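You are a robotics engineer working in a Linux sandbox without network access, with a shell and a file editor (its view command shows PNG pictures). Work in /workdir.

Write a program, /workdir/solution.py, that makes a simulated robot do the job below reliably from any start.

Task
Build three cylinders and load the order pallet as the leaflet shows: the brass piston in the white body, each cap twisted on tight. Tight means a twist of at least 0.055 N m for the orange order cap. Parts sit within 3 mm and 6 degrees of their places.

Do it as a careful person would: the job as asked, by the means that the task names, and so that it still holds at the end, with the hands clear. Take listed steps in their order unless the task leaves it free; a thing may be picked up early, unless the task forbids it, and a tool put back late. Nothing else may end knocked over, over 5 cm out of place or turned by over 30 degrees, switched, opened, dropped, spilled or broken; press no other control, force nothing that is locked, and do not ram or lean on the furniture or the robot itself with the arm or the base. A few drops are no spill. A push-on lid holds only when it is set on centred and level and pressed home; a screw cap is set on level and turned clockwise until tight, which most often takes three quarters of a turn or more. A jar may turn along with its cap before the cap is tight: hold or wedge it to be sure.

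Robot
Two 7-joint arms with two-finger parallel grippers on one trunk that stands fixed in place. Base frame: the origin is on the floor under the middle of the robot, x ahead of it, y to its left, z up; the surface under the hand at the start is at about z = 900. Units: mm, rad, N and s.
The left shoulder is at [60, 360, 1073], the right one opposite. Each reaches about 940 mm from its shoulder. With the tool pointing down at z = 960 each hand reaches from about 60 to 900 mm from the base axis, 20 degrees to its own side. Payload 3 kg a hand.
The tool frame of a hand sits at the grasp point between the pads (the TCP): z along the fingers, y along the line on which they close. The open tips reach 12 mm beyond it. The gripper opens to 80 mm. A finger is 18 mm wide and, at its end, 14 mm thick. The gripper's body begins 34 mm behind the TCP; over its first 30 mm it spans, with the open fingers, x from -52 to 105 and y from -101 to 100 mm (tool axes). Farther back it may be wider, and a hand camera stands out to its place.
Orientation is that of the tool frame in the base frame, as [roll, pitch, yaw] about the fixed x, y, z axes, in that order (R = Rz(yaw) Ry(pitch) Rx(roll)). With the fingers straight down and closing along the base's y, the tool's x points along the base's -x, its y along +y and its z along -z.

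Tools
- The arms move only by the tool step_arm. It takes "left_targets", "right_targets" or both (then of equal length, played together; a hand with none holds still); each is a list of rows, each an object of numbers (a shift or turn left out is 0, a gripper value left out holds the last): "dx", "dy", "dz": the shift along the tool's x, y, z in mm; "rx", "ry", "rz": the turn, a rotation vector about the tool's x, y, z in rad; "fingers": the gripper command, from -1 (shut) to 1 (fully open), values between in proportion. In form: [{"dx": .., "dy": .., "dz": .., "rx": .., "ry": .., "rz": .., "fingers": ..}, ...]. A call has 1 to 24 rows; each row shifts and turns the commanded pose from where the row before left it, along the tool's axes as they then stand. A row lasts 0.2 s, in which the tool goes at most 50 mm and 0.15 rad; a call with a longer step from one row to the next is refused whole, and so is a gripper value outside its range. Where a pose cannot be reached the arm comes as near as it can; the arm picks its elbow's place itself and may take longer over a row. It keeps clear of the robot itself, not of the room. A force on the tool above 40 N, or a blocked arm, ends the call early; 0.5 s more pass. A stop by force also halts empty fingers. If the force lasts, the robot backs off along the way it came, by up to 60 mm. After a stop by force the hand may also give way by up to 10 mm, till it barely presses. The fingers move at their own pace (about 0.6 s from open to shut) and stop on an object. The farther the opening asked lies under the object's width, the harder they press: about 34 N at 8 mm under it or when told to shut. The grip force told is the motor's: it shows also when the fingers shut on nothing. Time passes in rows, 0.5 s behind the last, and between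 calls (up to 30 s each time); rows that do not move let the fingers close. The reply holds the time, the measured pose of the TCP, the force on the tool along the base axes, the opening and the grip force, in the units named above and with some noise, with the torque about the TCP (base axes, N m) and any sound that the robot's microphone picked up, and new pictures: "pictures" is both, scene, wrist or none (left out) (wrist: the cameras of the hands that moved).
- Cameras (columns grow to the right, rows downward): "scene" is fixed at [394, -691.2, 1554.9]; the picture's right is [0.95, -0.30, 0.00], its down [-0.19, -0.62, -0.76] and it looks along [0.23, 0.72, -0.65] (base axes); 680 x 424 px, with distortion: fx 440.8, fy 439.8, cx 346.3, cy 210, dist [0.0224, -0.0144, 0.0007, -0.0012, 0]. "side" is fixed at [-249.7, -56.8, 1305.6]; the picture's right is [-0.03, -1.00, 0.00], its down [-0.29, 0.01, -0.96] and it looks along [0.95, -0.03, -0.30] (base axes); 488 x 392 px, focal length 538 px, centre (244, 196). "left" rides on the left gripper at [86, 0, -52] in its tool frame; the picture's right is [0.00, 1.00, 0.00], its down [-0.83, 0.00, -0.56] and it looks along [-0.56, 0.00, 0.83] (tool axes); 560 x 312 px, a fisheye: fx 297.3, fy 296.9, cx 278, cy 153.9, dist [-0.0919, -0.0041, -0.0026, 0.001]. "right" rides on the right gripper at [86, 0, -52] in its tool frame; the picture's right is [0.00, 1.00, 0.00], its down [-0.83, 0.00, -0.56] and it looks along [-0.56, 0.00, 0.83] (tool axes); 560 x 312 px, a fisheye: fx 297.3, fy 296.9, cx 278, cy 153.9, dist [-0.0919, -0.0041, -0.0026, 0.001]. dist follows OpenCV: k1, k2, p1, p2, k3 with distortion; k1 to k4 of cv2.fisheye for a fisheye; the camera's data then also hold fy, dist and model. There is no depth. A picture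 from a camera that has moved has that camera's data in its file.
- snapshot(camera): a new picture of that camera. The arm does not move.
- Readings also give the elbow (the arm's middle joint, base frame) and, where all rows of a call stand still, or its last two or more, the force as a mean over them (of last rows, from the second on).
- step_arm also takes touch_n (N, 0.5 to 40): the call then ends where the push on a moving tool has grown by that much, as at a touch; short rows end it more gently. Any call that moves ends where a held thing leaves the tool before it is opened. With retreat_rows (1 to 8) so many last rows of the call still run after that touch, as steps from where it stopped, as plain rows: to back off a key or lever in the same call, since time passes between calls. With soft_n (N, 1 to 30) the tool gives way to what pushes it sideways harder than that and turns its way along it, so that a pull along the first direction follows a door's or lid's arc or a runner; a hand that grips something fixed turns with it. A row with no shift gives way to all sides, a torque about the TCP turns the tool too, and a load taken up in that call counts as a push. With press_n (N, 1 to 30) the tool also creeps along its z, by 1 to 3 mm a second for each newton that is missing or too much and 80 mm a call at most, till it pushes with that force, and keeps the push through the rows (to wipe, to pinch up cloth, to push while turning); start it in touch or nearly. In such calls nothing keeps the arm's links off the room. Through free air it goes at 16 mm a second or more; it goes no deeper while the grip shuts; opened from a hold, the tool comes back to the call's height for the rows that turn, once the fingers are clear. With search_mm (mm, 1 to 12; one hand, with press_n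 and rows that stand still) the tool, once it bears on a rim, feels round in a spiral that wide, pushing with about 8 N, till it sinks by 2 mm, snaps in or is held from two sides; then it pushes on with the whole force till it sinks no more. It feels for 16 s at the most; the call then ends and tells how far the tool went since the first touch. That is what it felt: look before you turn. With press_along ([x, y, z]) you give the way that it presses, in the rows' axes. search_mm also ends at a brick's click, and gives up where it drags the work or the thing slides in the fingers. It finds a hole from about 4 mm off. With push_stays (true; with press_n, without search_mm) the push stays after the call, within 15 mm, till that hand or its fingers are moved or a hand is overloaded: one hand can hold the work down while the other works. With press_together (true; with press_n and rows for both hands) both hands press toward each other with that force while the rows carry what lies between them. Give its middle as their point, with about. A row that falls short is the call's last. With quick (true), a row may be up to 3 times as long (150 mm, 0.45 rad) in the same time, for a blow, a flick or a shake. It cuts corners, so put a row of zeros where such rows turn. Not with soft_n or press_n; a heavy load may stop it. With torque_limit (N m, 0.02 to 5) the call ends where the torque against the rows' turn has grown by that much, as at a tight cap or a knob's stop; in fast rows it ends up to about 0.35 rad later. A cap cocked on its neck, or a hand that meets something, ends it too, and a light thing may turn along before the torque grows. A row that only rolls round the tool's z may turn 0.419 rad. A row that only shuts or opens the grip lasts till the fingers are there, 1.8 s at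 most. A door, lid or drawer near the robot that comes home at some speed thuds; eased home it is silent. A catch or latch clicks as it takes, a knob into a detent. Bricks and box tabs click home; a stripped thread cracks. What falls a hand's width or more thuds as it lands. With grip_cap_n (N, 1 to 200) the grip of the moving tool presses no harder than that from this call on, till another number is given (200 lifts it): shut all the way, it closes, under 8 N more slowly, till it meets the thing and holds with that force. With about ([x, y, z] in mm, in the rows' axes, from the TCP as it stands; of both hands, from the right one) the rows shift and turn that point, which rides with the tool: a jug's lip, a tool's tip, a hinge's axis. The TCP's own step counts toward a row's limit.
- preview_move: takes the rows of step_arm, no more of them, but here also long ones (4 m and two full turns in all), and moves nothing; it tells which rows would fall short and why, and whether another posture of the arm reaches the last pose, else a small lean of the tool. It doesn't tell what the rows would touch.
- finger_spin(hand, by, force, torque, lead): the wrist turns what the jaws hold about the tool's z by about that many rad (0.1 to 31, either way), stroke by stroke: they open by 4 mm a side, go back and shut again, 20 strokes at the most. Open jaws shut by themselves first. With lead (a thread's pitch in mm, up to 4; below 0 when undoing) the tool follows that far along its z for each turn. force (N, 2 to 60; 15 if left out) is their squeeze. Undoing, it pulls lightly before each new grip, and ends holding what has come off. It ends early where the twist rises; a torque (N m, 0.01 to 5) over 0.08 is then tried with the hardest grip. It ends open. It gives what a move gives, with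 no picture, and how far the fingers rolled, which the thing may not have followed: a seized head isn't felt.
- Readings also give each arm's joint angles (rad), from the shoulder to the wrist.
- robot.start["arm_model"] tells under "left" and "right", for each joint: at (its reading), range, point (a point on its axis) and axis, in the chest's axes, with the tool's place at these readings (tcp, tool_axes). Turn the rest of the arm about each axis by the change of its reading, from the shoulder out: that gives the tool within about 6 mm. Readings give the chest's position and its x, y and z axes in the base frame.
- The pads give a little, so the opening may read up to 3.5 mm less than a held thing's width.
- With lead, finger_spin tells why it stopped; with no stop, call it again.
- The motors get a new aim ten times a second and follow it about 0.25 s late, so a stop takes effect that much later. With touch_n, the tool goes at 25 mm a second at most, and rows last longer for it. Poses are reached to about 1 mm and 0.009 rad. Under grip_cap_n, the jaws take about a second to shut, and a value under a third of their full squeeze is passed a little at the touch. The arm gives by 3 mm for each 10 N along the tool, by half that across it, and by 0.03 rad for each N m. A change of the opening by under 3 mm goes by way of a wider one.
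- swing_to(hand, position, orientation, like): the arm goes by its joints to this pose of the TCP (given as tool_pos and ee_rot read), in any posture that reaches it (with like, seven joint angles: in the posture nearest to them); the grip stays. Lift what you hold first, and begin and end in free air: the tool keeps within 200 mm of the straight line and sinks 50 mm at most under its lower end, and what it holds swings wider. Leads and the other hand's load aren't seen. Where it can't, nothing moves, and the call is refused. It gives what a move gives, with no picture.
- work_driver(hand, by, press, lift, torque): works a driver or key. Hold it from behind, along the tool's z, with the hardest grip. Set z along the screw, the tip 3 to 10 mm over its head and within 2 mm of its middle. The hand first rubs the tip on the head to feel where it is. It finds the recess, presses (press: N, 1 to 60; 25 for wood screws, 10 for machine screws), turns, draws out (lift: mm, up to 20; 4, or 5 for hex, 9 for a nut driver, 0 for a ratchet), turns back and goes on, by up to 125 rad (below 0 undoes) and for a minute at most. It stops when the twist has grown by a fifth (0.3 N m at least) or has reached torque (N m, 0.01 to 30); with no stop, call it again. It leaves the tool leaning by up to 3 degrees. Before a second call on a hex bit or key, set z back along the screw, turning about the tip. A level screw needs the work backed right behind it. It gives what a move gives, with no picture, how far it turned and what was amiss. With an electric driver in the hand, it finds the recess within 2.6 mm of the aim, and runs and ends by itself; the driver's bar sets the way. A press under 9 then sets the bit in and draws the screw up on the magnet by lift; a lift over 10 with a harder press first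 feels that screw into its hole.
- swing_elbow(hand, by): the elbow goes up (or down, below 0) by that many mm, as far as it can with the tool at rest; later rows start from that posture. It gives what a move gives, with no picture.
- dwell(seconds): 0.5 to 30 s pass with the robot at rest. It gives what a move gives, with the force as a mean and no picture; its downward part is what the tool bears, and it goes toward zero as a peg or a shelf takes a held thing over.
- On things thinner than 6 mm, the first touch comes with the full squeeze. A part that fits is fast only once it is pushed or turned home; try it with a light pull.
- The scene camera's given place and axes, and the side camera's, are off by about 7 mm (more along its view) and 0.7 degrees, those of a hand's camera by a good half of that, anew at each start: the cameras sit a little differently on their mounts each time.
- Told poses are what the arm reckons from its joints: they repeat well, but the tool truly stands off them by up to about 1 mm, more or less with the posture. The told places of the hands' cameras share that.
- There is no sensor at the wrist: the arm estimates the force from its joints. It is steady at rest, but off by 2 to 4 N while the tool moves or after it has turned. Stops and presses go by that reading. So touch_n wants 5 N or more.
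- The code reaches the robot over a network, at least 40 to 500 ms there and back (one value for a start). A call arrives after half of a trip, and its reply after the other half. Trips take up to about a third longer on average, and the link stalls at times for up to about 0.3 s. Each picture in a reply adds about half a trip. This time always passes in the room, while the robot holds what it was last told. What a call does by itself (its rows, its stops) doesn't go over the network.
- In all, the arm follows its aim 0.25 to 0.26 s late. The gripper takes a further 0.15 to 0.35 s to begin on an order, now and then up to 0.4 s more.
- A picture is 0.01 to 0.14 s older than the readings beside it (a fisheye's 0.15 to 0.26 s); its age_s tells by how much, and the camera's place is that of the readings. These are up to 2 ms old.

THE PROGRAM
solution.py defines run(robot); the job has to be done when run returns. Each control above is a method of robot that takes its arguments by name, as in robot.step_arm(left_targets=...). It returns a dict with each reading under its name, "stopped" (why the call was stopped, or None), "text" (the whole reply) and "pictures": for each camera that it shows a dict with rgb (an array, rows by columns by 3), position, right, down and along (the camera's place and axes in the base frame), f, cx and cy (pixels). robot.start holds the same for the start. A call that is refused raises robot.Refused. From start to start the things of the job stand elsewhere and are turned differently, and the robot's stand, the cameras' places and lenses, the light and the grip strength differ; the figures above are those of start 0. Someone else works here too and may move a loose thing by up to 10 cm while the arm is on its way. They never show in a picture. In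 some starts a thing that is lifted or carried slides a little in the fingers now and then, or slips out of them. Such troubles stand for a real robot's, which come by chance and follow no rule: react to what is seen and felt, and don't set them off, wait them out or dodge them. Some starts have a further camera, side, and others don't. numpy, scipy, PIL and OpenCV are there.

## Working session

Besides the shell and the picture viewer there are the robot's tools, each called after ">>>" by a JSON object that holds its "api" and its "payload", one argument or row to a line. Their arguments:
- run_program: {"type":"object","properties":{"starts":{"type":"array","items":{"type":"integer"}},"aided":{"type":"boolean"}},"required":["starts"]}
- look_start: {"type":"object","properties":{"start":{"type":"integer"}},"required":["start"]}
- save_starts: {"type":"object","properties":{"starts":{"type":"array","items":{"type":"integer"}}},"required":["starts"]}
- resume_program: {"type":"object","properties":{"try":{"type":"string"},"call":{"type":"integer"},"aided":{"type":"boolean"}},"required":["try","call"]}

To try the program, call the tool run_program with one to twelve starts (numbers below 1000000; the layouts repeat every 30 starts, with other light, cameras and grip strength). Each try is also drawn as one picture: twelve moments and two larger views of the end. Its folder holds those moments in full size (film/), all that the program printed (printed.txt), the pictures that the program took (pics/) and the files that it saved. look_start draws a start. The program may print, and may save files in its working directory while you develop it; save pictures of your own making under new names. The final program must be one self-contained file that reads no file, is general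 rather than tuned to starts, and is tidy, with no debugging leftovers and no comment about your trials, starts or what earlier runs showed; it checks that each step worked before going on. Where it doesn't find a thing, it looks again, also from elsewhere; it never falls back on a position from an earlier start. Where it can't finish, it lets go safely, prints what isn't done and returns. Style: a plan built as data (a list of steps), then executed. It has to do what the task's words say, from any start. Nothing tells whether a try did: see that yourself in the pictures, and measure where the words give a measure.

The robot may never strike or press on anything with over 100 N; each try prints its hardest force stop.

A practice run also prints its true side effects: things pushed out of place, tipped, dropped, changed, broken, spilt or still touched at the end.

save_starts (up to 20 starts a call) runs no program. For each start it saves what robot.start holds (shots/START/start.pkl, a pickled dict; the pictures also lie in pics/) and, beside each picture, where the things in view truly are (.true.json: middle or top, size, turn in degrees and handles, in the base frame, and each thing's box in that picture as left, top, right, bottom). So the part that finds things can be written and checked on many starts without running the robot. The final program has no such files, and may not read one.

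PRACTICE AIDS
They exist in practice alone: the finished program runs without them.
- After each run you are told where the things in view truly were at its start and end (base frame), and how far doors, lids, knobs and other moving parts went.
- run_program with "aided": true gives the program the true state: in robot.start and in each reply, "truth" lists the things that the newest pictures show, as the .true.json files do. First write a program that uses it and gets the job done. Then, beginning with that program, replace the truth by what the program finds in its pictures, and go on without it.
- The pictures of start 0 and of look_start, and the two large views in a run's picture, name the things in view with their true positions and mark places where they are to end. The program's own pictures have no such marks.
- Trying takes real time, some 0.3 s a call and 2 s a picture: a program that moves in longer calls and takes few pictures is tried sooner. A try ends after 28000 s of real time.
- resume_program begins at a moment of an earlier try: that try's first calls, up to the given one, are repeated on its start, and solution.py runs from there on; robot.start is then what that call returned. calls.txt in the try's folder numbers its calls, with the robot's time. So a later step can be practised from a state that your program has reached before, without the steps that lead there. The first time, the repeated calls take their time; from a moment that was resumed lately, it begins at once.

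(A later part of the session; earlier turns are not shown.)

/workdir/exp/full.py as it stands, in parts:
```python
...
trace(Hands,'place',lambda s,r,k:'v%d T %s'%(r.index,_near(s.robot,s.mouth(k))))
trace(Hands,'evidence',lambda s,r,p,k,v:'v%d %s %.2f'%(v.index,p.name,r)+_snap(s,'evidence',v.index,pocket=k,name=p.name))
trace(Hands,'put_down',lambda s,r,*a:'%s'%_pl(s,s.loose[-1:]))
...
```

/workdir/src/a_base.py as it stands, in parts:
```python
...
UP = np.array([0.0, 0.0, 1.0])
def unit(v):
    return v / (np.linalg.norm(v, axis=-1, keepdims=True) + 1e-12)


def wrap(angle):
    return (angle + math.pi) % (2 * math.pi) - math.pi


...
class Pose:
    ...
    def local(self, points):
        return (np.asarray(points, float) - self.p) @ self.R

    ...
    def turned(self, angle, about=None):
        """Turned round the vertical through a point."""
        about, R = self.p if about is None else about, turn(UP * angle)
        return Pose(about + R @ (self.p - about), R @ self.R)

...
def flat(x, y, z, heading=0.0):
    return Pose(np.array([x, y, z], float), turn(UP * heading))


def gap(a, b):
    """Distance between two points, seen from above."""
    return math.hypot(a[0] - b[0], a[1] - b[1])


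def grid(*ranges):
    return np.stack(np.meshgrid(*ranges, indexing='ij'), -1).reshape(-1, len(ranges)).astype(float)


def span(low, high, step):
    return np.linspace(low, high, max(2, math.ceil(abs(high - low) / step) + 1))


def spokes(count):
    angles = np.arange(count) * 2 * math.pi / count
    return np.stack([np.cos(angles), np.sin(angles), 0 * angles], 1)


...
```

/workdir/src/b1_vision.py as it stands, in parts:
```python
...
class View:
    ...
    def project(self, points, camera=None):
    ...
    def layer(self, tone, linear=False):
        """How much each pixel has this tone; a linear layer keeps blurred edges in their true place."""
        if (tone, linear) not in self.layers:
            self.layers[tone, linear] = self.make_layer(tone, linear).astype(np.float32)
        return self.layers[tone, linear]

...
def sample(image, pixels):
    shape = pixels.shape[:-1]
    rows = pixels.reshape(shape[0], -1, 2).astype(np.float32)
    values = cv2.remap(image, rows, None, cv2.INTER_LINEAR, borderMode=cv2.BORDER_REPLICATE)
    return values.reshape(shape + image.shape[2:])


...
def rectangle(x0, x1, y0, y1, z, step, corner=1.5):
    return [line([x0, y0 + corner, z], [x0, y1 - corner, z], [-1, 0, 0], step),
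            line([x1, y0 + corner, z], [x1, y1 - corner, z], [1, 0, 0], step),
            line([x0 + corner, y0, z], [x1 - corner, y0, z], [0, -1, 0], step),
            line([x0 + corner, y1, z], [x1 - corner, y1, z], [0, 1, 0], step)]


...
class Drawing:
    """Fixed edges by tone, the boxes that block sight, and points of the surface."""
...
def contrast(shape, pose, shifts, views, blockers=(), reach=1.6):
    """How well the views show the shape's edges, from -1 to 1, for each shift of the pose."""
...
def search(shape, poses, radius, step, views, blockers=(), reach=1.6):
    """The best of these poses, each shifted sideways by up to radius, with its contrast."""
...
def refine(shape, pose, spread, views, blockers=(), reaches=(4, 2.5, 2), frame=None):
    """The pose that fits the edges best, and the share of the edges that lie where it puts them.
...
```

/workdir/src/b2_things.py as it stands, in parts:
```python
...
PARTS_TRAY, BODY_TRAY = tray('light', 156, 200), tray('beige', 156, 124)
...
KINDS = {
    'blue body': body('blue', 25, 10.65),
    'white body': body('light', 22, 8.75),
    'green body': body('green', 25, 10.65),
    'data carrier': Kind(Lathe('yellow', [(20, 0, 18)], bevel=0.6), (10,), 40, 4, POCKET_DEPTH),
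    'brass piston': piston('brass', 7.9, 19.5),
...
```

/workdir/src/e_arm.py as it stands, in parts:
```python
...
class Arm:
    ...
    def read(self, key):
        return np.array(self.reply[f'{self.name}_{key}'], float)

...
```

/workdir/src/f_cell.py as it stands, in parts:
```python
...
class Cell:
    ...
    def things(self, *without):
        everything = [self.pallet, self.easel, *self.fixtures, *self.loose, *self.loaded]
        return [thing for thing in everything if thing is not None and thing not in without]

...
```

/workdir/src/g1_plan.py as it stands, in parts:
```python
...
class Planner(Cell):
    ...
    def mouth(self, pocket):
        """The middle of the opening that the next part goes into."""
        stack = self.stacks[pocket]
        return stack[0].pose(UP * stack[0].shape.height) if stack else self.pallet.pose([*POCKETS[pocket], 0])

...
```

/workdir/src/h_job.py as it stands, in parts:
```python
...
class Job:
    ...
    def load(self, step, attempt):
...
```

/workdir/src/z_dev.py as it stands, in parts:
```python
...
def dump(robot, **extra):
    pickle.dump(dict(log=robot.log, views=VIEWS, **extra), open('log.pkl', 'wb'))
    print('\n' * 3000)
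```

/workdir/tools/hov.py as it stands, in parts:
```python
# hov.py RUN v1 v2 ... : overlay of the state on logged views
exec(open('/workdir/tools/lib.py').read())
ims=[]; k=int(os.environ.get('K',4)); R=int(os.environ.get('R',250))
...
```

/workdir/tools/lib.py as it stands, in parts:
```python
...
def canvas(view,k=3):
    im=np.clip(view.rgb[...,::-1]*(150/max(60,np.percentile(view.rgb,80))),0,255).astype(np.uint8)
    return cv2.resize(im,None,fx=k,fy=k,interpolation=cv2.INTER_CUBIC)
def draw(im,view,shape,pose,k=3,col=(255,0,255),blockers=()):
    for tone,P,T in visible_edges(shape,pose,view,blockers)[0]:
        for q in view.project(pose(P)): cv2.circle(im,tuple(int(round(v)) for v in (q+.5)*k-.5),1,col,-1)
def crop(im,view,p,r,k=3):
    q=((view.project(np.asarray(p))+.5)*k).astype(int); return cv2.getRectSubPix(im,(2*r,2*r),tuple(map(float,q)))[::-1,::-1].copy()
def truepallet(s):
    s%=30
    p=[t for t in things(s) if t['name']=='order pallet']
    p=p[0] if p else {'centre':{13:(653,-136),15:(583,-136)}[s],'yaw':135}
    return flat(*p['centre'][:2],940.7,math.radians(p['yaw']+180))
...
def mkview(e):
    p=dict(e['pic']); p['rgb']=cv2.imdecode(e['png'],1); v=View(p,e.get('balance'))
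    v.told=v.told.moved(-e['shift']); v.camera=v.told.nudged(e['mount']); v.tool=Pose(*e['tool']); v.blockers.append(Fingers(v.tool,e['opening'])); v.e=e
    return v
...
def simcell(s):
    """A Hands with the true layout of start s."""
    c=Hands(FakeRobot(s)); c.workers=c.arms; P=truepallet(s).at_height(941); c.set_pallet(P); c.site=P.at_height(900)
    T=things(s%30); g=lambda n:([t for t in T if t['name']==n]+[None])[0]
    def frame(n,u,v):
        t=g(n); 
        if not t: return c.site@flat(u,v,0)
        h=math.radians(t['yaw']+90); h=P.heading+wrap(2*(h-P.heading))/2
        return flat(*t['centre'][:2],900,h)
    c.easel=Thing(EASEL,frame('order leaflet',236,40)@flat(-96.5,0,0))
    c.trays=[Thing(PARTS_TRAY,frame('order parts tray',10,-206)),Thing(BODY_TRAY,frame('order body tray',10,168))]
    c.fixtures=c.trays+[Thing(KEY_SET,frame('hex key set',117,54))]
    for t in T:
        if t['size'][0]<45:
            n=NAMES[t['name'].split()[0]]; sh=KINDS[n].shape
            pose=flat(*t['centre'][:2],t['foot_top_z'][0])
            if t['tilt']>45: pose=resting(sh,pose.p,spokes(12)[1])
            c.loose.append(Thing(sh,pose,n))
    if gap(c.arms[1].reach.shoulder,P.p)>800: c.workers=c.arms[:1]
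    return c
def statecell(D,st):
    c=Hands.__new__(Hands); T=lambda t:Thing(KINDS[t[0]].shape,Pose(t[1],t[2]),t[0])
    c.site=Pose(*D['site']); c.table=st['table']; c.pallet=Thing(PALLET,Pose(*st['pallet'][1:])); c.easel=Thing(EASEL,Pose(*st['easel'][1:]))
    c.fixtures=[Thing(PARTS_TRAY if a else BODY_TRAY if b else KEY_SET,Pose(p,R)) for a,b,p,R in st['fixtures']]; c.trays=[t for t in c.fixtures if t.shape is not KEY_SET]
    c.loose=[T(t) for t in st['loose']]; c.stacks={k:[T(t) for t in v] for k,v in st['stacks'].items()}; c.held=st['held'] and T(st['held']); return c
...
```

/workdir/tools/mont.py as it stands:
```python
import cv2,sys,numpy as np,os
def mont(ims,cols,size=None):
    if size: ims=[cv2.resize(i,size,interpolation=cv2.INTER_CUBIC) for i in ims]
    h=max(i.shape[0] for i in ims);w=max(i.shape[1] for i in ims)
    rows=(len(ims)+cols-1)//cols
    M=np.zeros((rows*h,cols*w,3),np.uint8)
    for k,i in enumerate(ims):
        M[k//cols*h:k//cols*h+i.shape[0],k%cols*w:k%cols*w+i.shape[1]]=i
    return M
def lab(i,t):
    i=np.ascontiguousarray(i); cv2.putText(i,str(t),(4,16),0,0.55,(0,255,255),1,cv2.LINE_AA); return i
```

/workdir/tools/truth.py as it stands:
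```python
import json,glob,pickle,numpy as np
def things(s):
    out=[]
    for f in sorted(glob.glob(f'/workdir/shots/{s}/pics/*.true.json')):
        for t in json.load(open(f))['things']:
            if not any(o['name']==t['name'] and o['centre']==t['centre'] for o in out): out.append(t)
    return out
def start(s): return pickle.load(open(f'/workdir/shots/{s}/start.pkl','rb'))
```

View /tmp/a.png

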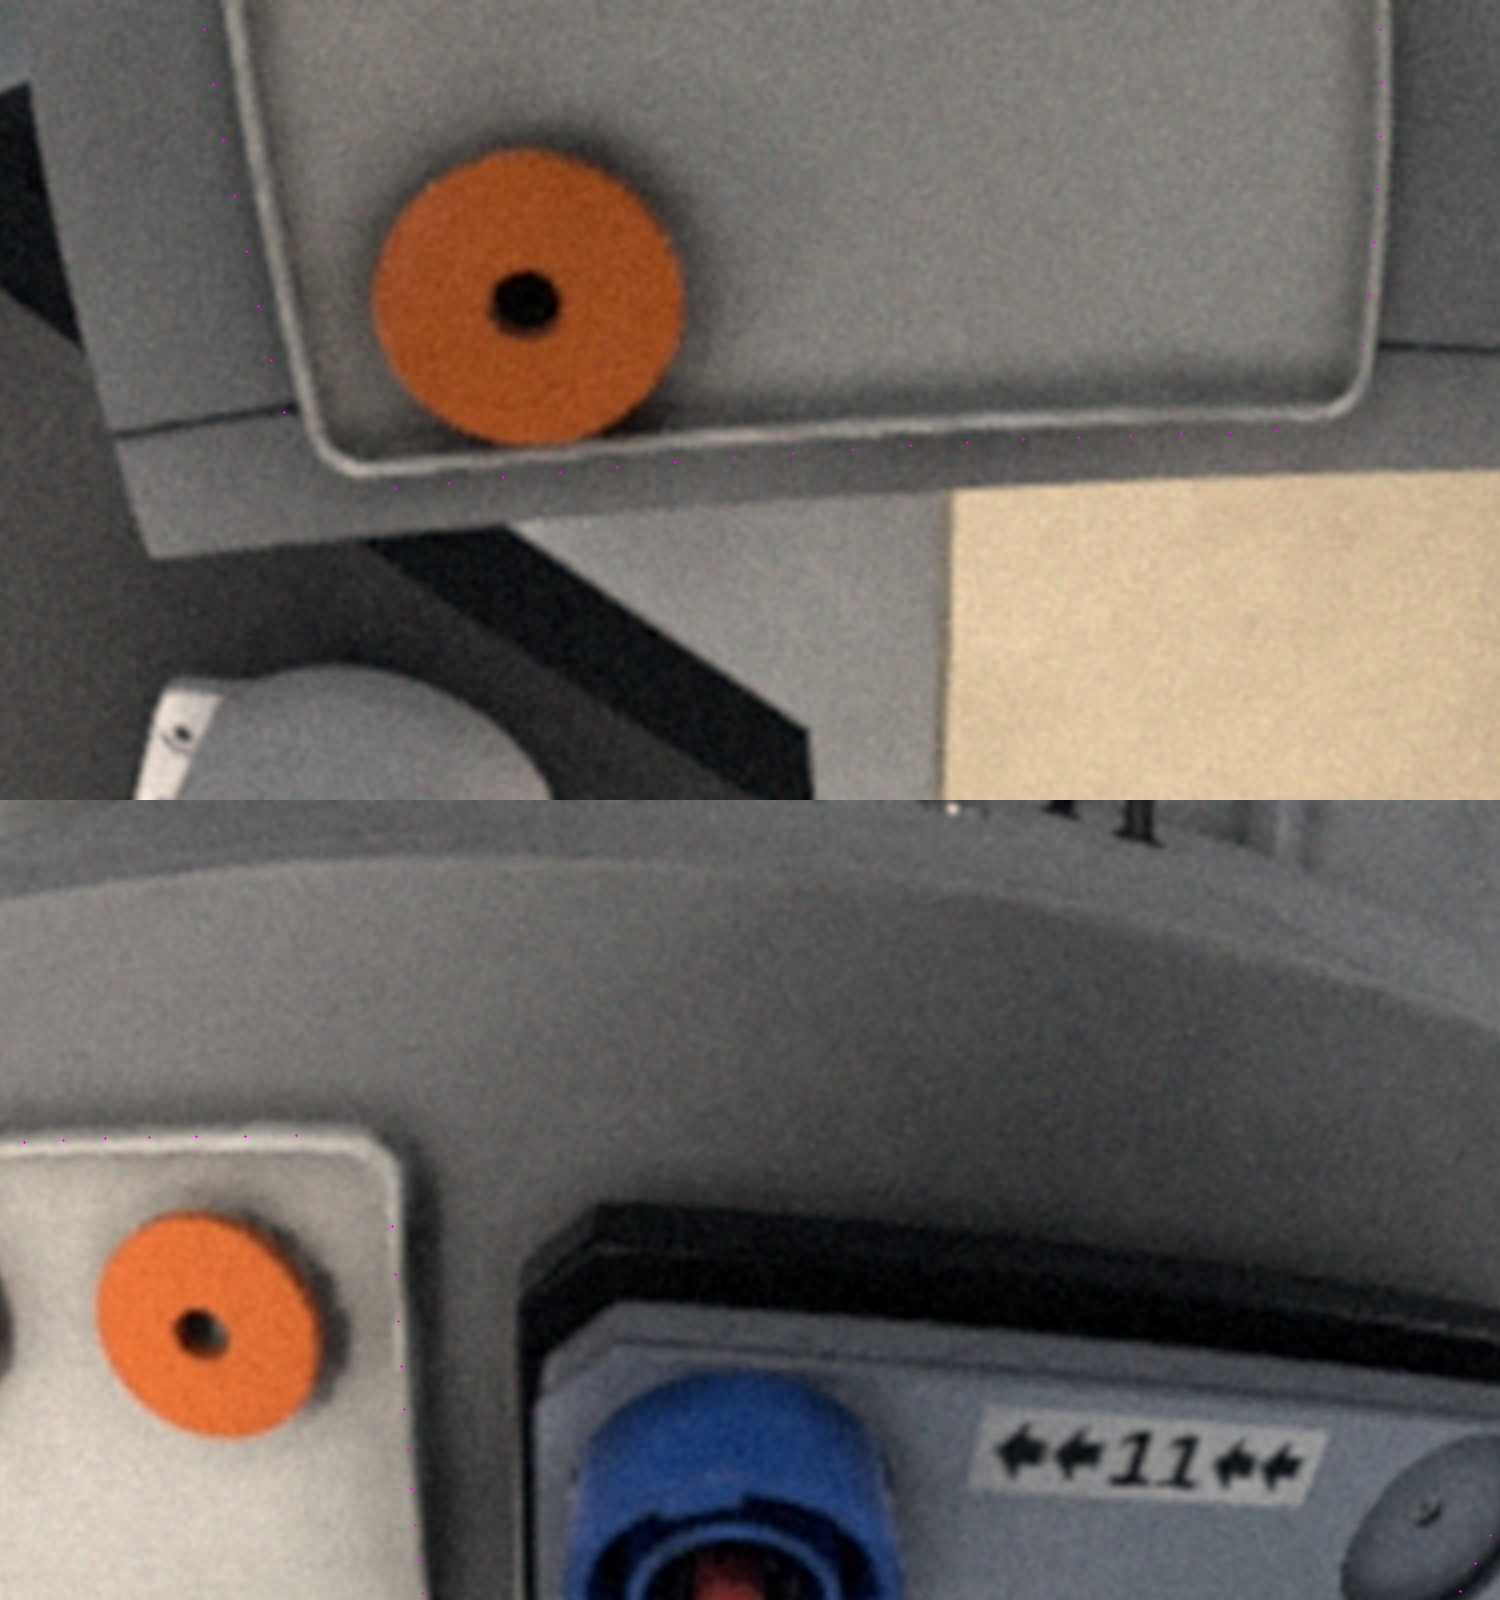

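```bash
cd /workdir; cat > /tmp/tray2.py <<'E'
exec(open('/workdir/tools/lib.py').read())
def tray2(tone,depth,width,inner,z=8.5):
    x,y=depth/2,width/2
    L=rectangle(-x,x,-y,y,z,8,corner=10); S={tone:L}
    if inner: S.setdefault('light',[]).extend([(p,t,-o) for p,t,o in rectangle(inner-x,x-inner,inner-y,y-inner,z,8,corner=10)])
    return Drawing(S,[],None)
ims=[]
for s in (2,7,8,15,16,19,26,27):
    D=pickle.load(open(f'runs/018_start{s}/log.pkl','rb')); st=D['state'][0]; c=statecell(D,st)
    V=[mkview(e) for e in D['views'][:st['v']] if 'scan' in e['tag']]
    T={t['name']:t for t in things(s)}
    off=np.array(T['order pallet']['centre'][:2])-c.site.p[:2] if 'order pallet' in T else np.zeros(2)
    out=[]
    for tr,n,a in zip(c.trays,('order parts tray','order body tray'),(('light',156,200),('beige',156,124))):
        if n not in T: continue
        t=T[n]; tp=np.array([*(np.array(t['centre'][:2])-off),c.table]); th=math.radians(t['yaw']+90); th=tr.pose.heading+wrap(2*(th-tr.pose.heading))/2
        e=lambda p:'%s %.1f'%(p.local(tp)[:2].round(1),math.degrees(wrap(th-p.heading)))
        for inner in (0,2.5):
            sh=tray2(*a,inner); t0=time.time()
            exp=c.site@flat(10,-205 if a[0]=='light' else 170,0)
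            sc,pose=search(sh,[exp.turned(a) for a in span(-.12,.12,.03)],40,3,V,[c.pallet],2.2)
            sc,pose=search(sh,[pose.turned(a) for a in span(-.02,.02,.01)],4,1,V,[c.pallet],1.6)
            pose,share=refine(sh,pose,[2,2,0,0,0,0.02],V,[c.pallet],(2.5,2))
            out.append('%s sc%.2f sh%.2f'%(e(pose),sc,share))
    print(s,' | '.join(out),'%.1fs'%(time.time()-t0))
    if s==7:
        for v in V[3:]:
            im=canvas(v,1.6)
            for t in c.trays: draw(im,v,t.shape,t.pose,1.6,(255,0,255))
            ims.append(im)
cv2.imwrite('/tmp/a.png',mont(ims,2))
E
python3 /tmp/tray2.py
```

```text
2 [0.6 0.1] 0.2 sc0.75 sh0.66 | [ 0.3 -0. ] 0.1 sc0.38 sh0.60 0.7s
7 [1.2 1.6] -0.0 sc0.71 sh0.80 | [1.1 1.5] -0.0 sc0.34 sh0.71 0.6s
8 [-1.1  1.7] -0.2 sc0.67 sh0.86 | [ -1.3 -17.2] 0.0 sc0.27 sh0.51 | [-0.4  0.7] 0.1 sc0.74 sh0.69 | [-0.6  0.7] 0.0 sc0.39 sh0.60 0.7s
15 [-0.5  0.1] -0.2 sc0.74 sh0.80 | [-0.5  0. ] -0.2 sc0.33 sh0.65 | [ 1.3 -0.8] -0.1 sc0.70 sh0.82 | [ 1.  -0.8] -0.0 sc0.42 sh0.75 0.8s
16 [-0.6  0.8] -0.2 sc0.72 sh0.86 | [-0.7  0.7] -0.1 sc0.31 sh0.69 | [ 0.4 -0.1] -0.0 sc0.68 sh0.69 | [ 0.3 -0.2] -0.1 sc0.30 sh0.57 1.0s
19 [1.8 2.1] -0.1 sc0.64 sh0.57 | [  1.2 -16. ] 0.1 sc0.20 sh0.35 0.6s
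26 [-0.3 -0.6] -0.0 sc0.82 sh0.85 | [-0.3 -0.5] 0.0 sc0.43 sh0.79 1.1s
27 [-0.1  0.9] -0.1 sc0.70 sh0.85 | [-0.1  0.8] -0.0 sc0.35 sh0.76 | [0.  0.1] 0.0 sc0.74 sh0.78 | [-0.1  0.1] -0.0 sc0.41 sh0.74 0.5s
```

View /tmp/a.png

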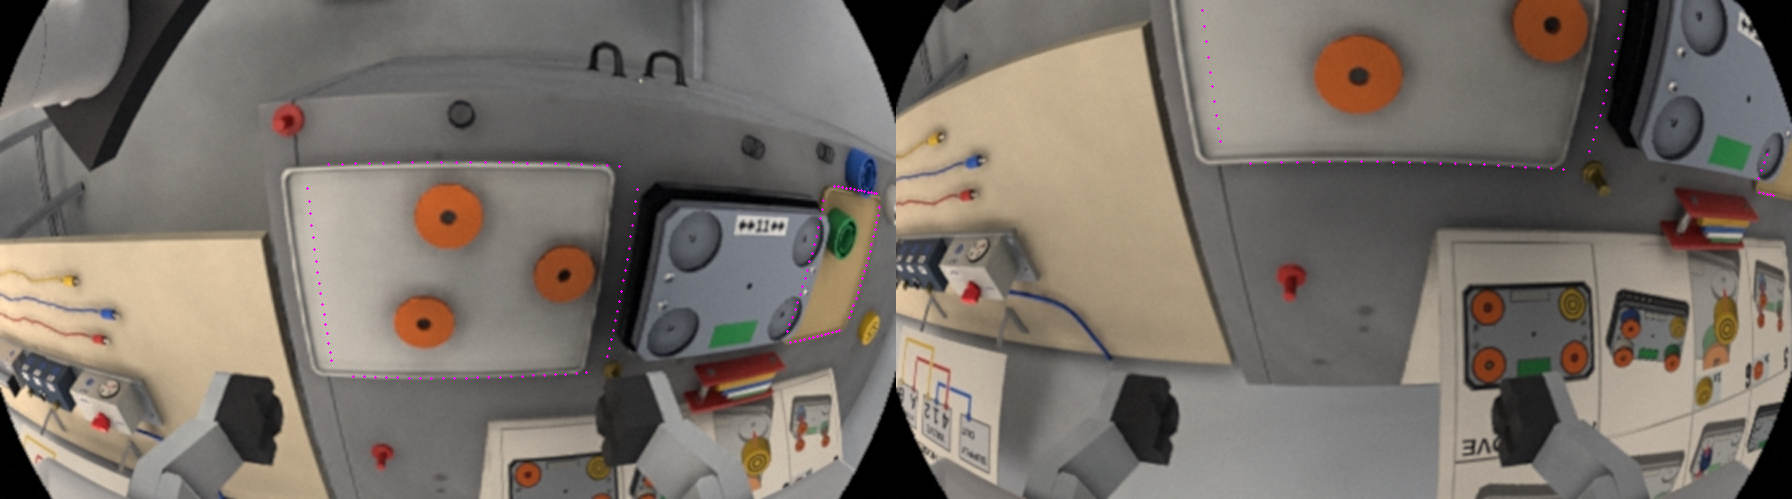

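```bash
cd /workdir; cat > /tmp/tray3.py <<'E'
exec(open('/workdir/tools/lib.py').read())
for s in (2,7,8,15,16,19,26,27):
    D=pickle.load(open(f'runs/018_start{s}/log.pkl','rb')); st=D['state'][0]; c=statecell(D,st)
    V=[mkview(e) for e in D['views'][:st['v']] if 'scan' in e['tag']]
    exp=c.site@flat(10,-205,0); sh=PARTS_TRAY
    sc,pose=search(sh,[exp.turned(a) for a in span(-.12,.12,.03)],40,3,V,[c.pallet],2.2)
    ys=np.arange(-6,25,1.5)
    print(s,c.site.local(pose.p)[:2].round(),(contrast(sh,pose,ys[:,None]*pose.R[:,1],V,[c.pallet],2.2)*100).astype(int))
P=[]
for s in range(30):
    T={t['name']:t for t in things(s)}; S=truepallet(s)
    P.append([*(S.local(T[n]['centre'])[:2] if n in T else [np.nan]*2 for n in ('order parts tray','order body tray','hex key set','order leaflet'))])
P=np.array(P); print(np.nanmin(P,0),np.nanmax(P,0))
ims=[]
for s in (2,7,15,19,26,27):
    D=pickle.load(open(f'runs/018_start{s}/log.pkl','rb'))
    E=[st for st in D['state'] if st['tag']=='evidence' and (st['name']=='spring' or 'piston' in st['name'])][:6]
    for st in E+[E[-1]]*(6-len(E)):
        v=mkview(D['views'][st['v']]); c=statecell(D,st); im=canvas(v,3); ims.append(lab(crop(im,v,c.mouth(st['pocket']),130,3),'%d:%d'%(s,st['v'])))
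cv2.imwrite('/tmp/a.png',mont(ims,6))
E
python3 /tmp/tray3.py
```

```text
2 [  10. -208.] [47 44 48 63 68 66 57 47 46 48 52 53 53 59 64 65 65 61 57 54 50]
7 [  10. -192.] [73 73 73 73 73 74 73 71 67 62 59 58 57 51 42 43 44 44 41 37 35]
8 [  13. -208.] [42 46 57 63 62 57 54 44 40 45 45 44 47 56 59 60 58 52 47 42 38]
15 [  10. -192.] [70 68 70 70 70 71 70 68 66 62 58 54 54 56 55 44 40 40 39 38 39]
16 [  10. -208.] [49 47 51 64 72 69 60 49 45 47 51 53 59 65 67 65 64 60 56 52 47]
19 [   8. -207.] [46 47 55 64 66 64 62 47 44 43 43 45 50 57 61 61 60 55 52 48 44]
26 [  10. -205.] [49 55 72 80 75 59 45 45 46 47 51 56 58 58 59 58 58 57 53 48 40]
27 [  10. -208.] [49 46 48 59 65 62 56 43 32 43 47 47 52 61 63 61 58 52 48 45 39]
[[   9.19 -206.48]
 [  -6.    168.  ]
 [ 116.67   53.74]
 [ 231.93    9.9 ]] [[  10.61 -205.06]
 [  10.    177.  ]
 [ 117.38   54.45]
 [ 244.66   57.28]]
```

View /tmp/a.png

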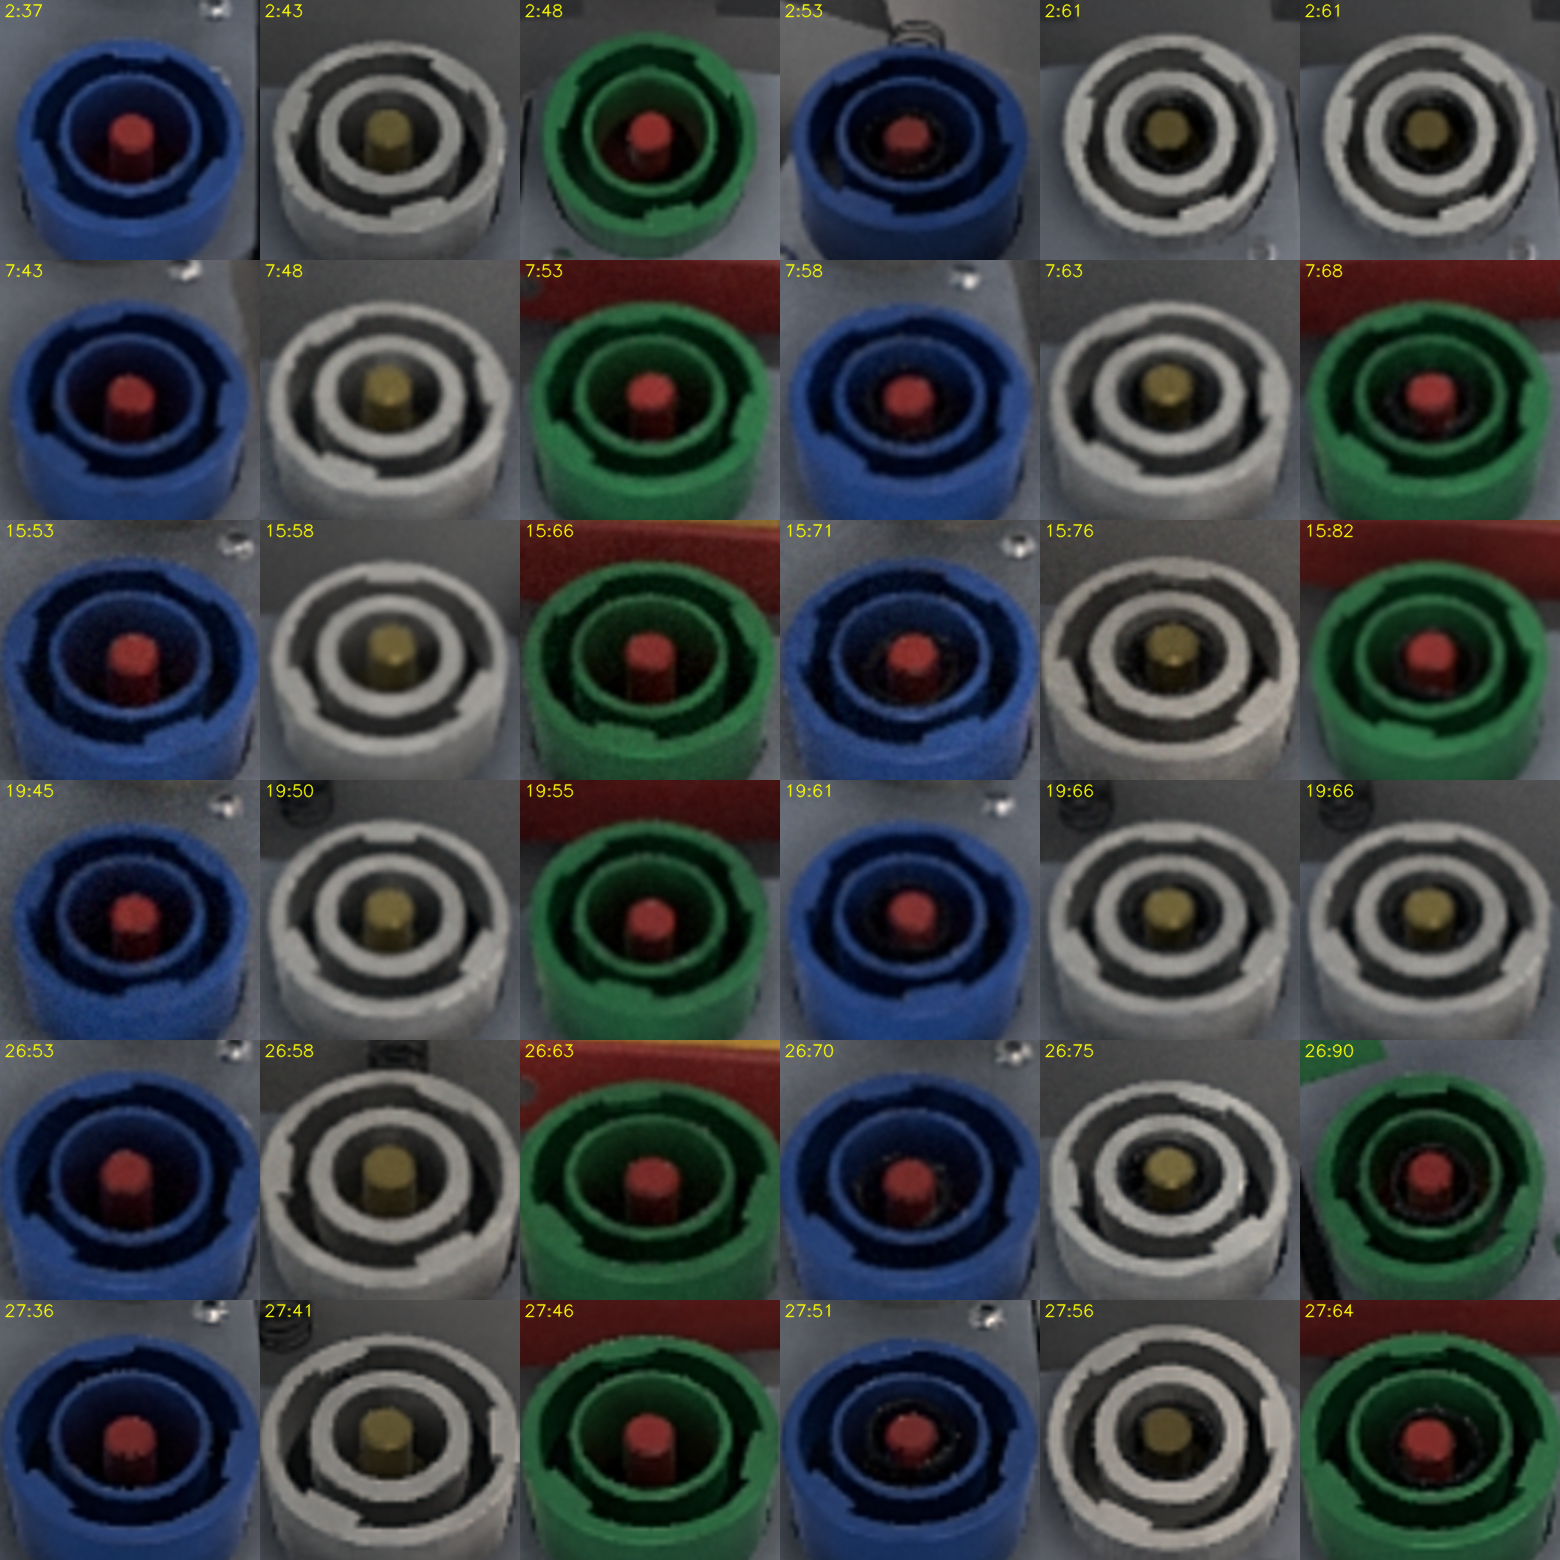

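```bash
cd /workdir; cat > /tmp/sp.py <<'E'
exec(open('/workdir/tools/lib.py').read())
S=[]
for r in ['018_start%d'%s for s in (2,7,8,15,16,19,26,27)]:
    D=pickle.load(open(f'runs/{r}/log.pkl','rb'))
    for st in D['state']:
        if st['tag']=='evidence' and (st['name']=='spring' or 'piston' in st['name']):
            c=statecell(D,st); S.append((r,st['v'],st['pocket'],st['name']=='spring',D['views'][st['v']],c.stacks[st['pocket']][0].pose.p,c.stacks[st['pocket']][0].name))
pickle.dump(S,open('/tmp/sp.pkl','wb'))
E
python3 /tmp/sp.py; cat > /tmp/sp2.py <<'E'
exec(open('/workdir/tools/lib.py').read())
S=pickle.load(open('/tmp/sp.pkl','rb'))
rows=[]; ims={}
for r,i,k,has,e,p,n in S:
    v=mkview(e); sh=KINDS[n].shape; mouth=p+UP*sh.height
    away=unit((mouth-v.camera.p)*[1,1,0]); side=np.cross(UP,away)
    top=np.array([*p[:2],p[2]+21.0])
    g=np.arange(-13,13.01,.25); P=top+g[::-1,None,None]*away+g[None,:,None]*side
    im=sample(v.rgb,v.project(P)); ref=np.median(sample(v.rgb,v.project(mouth+spokes(24)*11.4)[None])[0],0)
    ims.setdefault((k,has),[]).append(cv2.resize(np.clip(255*(im/ref.max()*1.6)**.7,0,255).astype(np.uint8)[...,::-1],None,fx=1.6,fy=1.6,interpolation=cv2.INTER_CUBIC))
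L=[]
for k in ('blue','green','white'):
    for has in (False,True):
        x=ims[k,has][:9]; L+=x+[x[0]*0]*(9-len(x))
cv2.imwrite('/tmp/a.png',mont(L,9))
E
python3 /tmp/sp2.py
```

```text
(no output)
```

View /tmp/a.png

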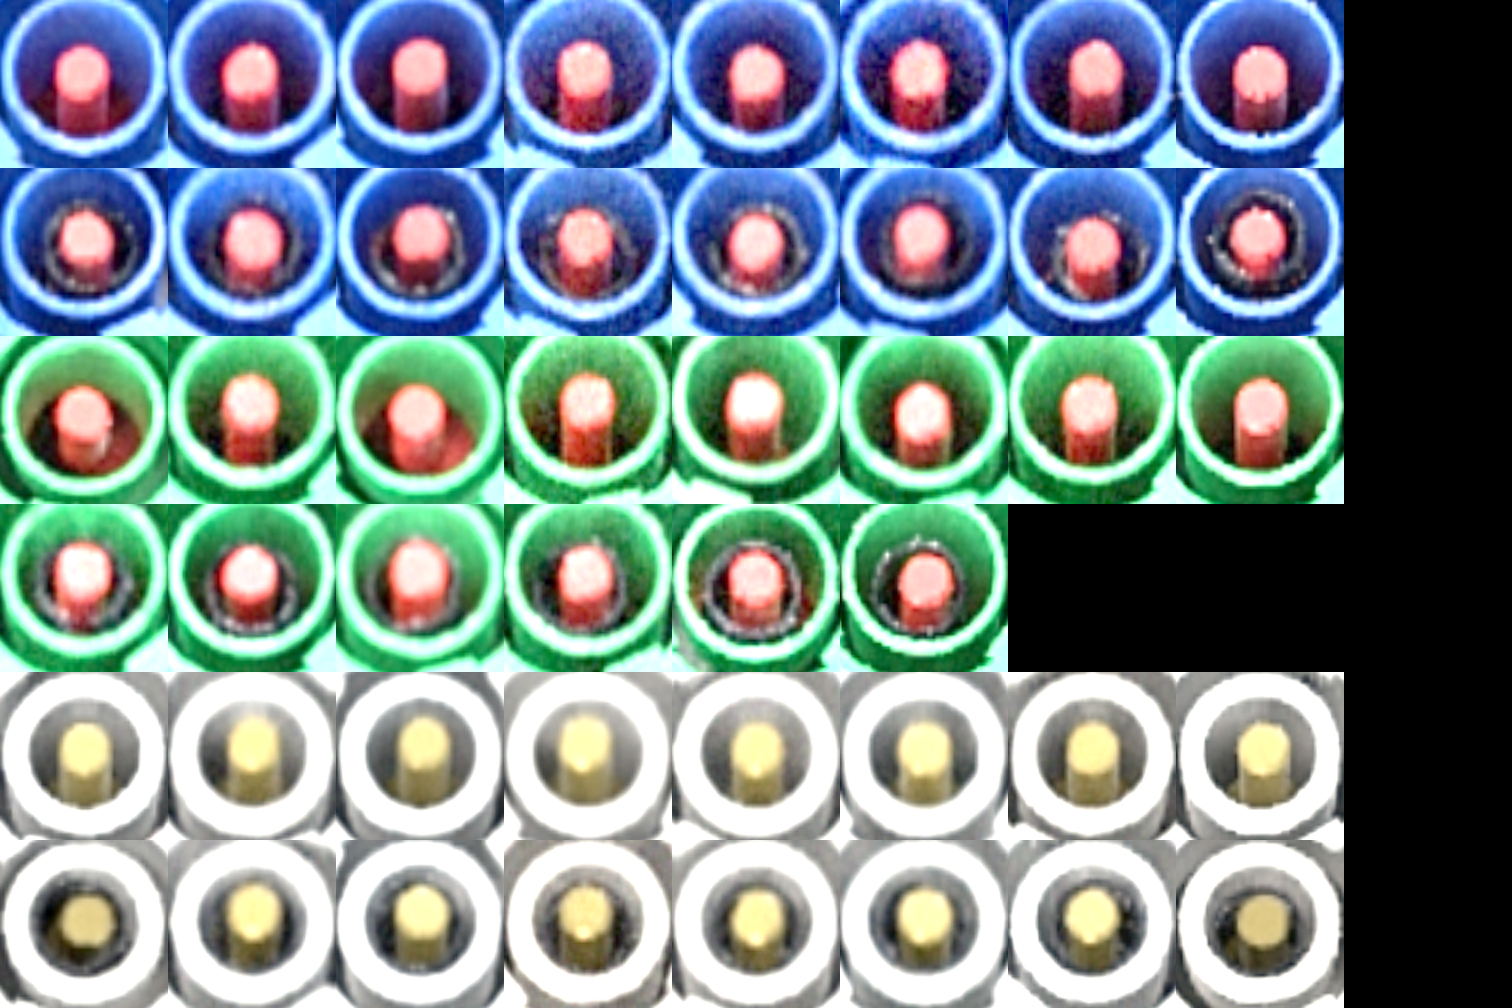

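```bash
cd /workdir; cat > /tmp/sp3.py <<'E'
exec(open('/workdir/tools/lib.py').read())
S=pickle.load(open('/tmp/sp.pkl','rb'))
R={}
for r,i,k,has,e,p,n in S:
    v=mkview(e); sh=KINDS[n].shape; mouth=p+UP*sh.height
    away=unit((mouth-v.camera.p)*[1,1,0]); side=np.cross(UP,away)
    top=np.array([*p[:2],p[2]+21.0]); tone='brass' if k=='white' else 'red'
    at=lambda im,P: sample(im,v.project(P.reshape(1,-1,3)))[0]
    L=v.layer(tone,True); rodtop=at(L,top+UP*2.5+spokes(8)*1.5).mean()
    f3=[at(L,top-away*d+np.array([-1.5,0,1.5])[:,None]*side).mean()/rodtop for d in (5,6,7)]
    rim=np.median(at(v.rgb.max(2),mouth+spokes(24)*11.4))
    sp=spokes(24); far=sp[sp@away>-0.2]
    f2=at(v.rgb.max(2),top+far*6.2).mean()/rim
    f1=max(np.median(at(v.rgb.min(2),top+s+sp*6.7)) for s in grid([-1,0,1],[-1,0,1],[0]))/rim
    sat=(v.rgb.max(2)-v.rgb.min(2))
    f4=min(at(sat,top+s+sp*6.7).mean()/at(v.rgb.max(2),top+s+sp*6.7).mean() for s in grid([-1,0,1],[-1,0,1],[0]))
    R.setdefault((k,has),[]).append([f1,f2,f4,*f3])
for k in sorted(R):
    a=np.array(R[k]); print(k,' | '.join('%.2f..%.2f'%(x,y) for x,y in zip(a.min(0),a.max(0))))
E
python3 /tmp/sp3.py
```

```text
('blue', False) 0.04..0.09 | 0.16..0.34 | 0.56..0.70 | 0.17..0.28 | 0.14..0.26 | 0.01..0.21
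('blue', True) 0.09..0.20 | 0.21..0.38 | 0.29..0.51 | 0.03..0.33 | -0.03..0.26 | -0.13..0.11
('green', False) 0.05..0.18 | 0.12..0.48 | 0.50..0.68 | 0.19..0.31 | 0.12..0.31 | -0.02..0.29
('green', True) 0.17..0.23 | 0.17..0.50 | 0.18..0.31 | 0.15..0.30 | 0.06..0.21 | -0.07..0.03
('white', False) 0.20..0.30 | 0.23..0.37 | 0.14..0.19 | 0.41..0.45 | 0.38..0.42 | 0.24..0.35
('white', True) 0.16..0.25 | 0.12..0.23 | 0.06..0.16 | 0.10..0.34 | 0.05..0.31 | -0.01..0.19
```

```bash
cd /workdir; cat > /tmp/sp4.py <<'E'
exec(open('/workdir/tools/lib.py').read())
S=pickle.load(open('/tmp/sp.pkl','rb'))
R={}
for r,i,k,has,e,p,n in S:
    v=mkview(e); sh=KINDS[n].shape; mouth=p+UP*sh.height
    away=unit((mouth-v.camera.p)*[1,1,0]); side=np.cross(UP,away)
    top=np.array([*p[:2],p[2]+21.0]); tone='brass' if k=='white' else 'red'
    at=lambda im,P: sample(im,v.project(P.reshape(1,-1,3)))[0]
    L=v.layer(sh.tone,True); sp=spokes(36)
    rim=np.median(at(L,mouth+sp*11.4)); c=sp@away
    f=[]
    for sel,rad in (((c>0.3),6.0),((c>0)&(c<0.85),6.0),((c>0)&(c<0.85),6.7)):
        f.append(at(L,top+sp[sel]*rad).mean()/rim)
    col=at(v.rgb,top+sp[(c>-0.5)]*6.3).mean(0); f.append(np.ptp(col)/col.max())
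    col=at(v.rgb,top+sp*6.5); f.append(np.ptp(col,axis=1).mean()/col.max(1).mean())
    R.setdefault((k,has),{})[r]=f+[math.degrees(math.atan2(gap(mouth,v.camera.p),v.camera.p[2]-mouth[2]))]
for k in ('blue','green','white'):
    for has in (False,True):
        a=np.array(list(R[k,has].values())); print(k,has,' | '.join('%.2f..%.2f'%(x,y) for x,y in zip(a.min(0),a.max(0))))
    a=np.array([np.array(R[k,True][r])/R[k,False][r] for r in R[k,True]]); print('   ratio',' | '.join('%.2f..%.2f'%(x,y) for x,y in zip(a.min(0),a.max(0))))
E
python3 /tmp/sp4.py
```

```text
blue False -0.30..0.12 | -0.00..0.22 | 0.13..0.30 | 0.51..0.81 | 0.66..0.78 | 30.77..38.77
blue True -0.38..0.18 | -0.09..0.17 | 0.03..0.22 | 0.25..0.51 | 0.26..0.57 | 35.43..40.11
   ratio -3.13..2.53 | -4.56..10.96 | 0.26..1.19 | 0.34..0.91 | 0.34..0.78 | 0.99..1.26
green False -0.61..0.14 | -0.00..0.16 | 0.11..0.33 | 0.53..0.63 | 0.62..0.71 | 18.16..45.74
green True -0.58..-0.00 | -0.18..0.04 | 0.00..0.13 | 0.15..0.47 | 0.21..0.43 | 24.44..38.17
   ratio -2.52..1.43 | -45.62..25.44 | 0.01..0.51 | 0.27..0.80 | 0.30..0.63 | 0.56..1.58
white False 0.24..0.41 | 0.19..0.32 | 0.21..0.32 | 0.05..0.15 | 0.16..0.23 | 34.49..40.04
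white True 0.12..0.27 | 0.08..0.17 | 0.17..0.25 | 0.01..0.17 | 0.07..0.22 | 17.31..38.94
   ratio 0.42..0.83 | 0.33..0.79 | 0.66..1.01 | 0.15..1.13 | 0.45..1.01 | 0.50..1.07
```

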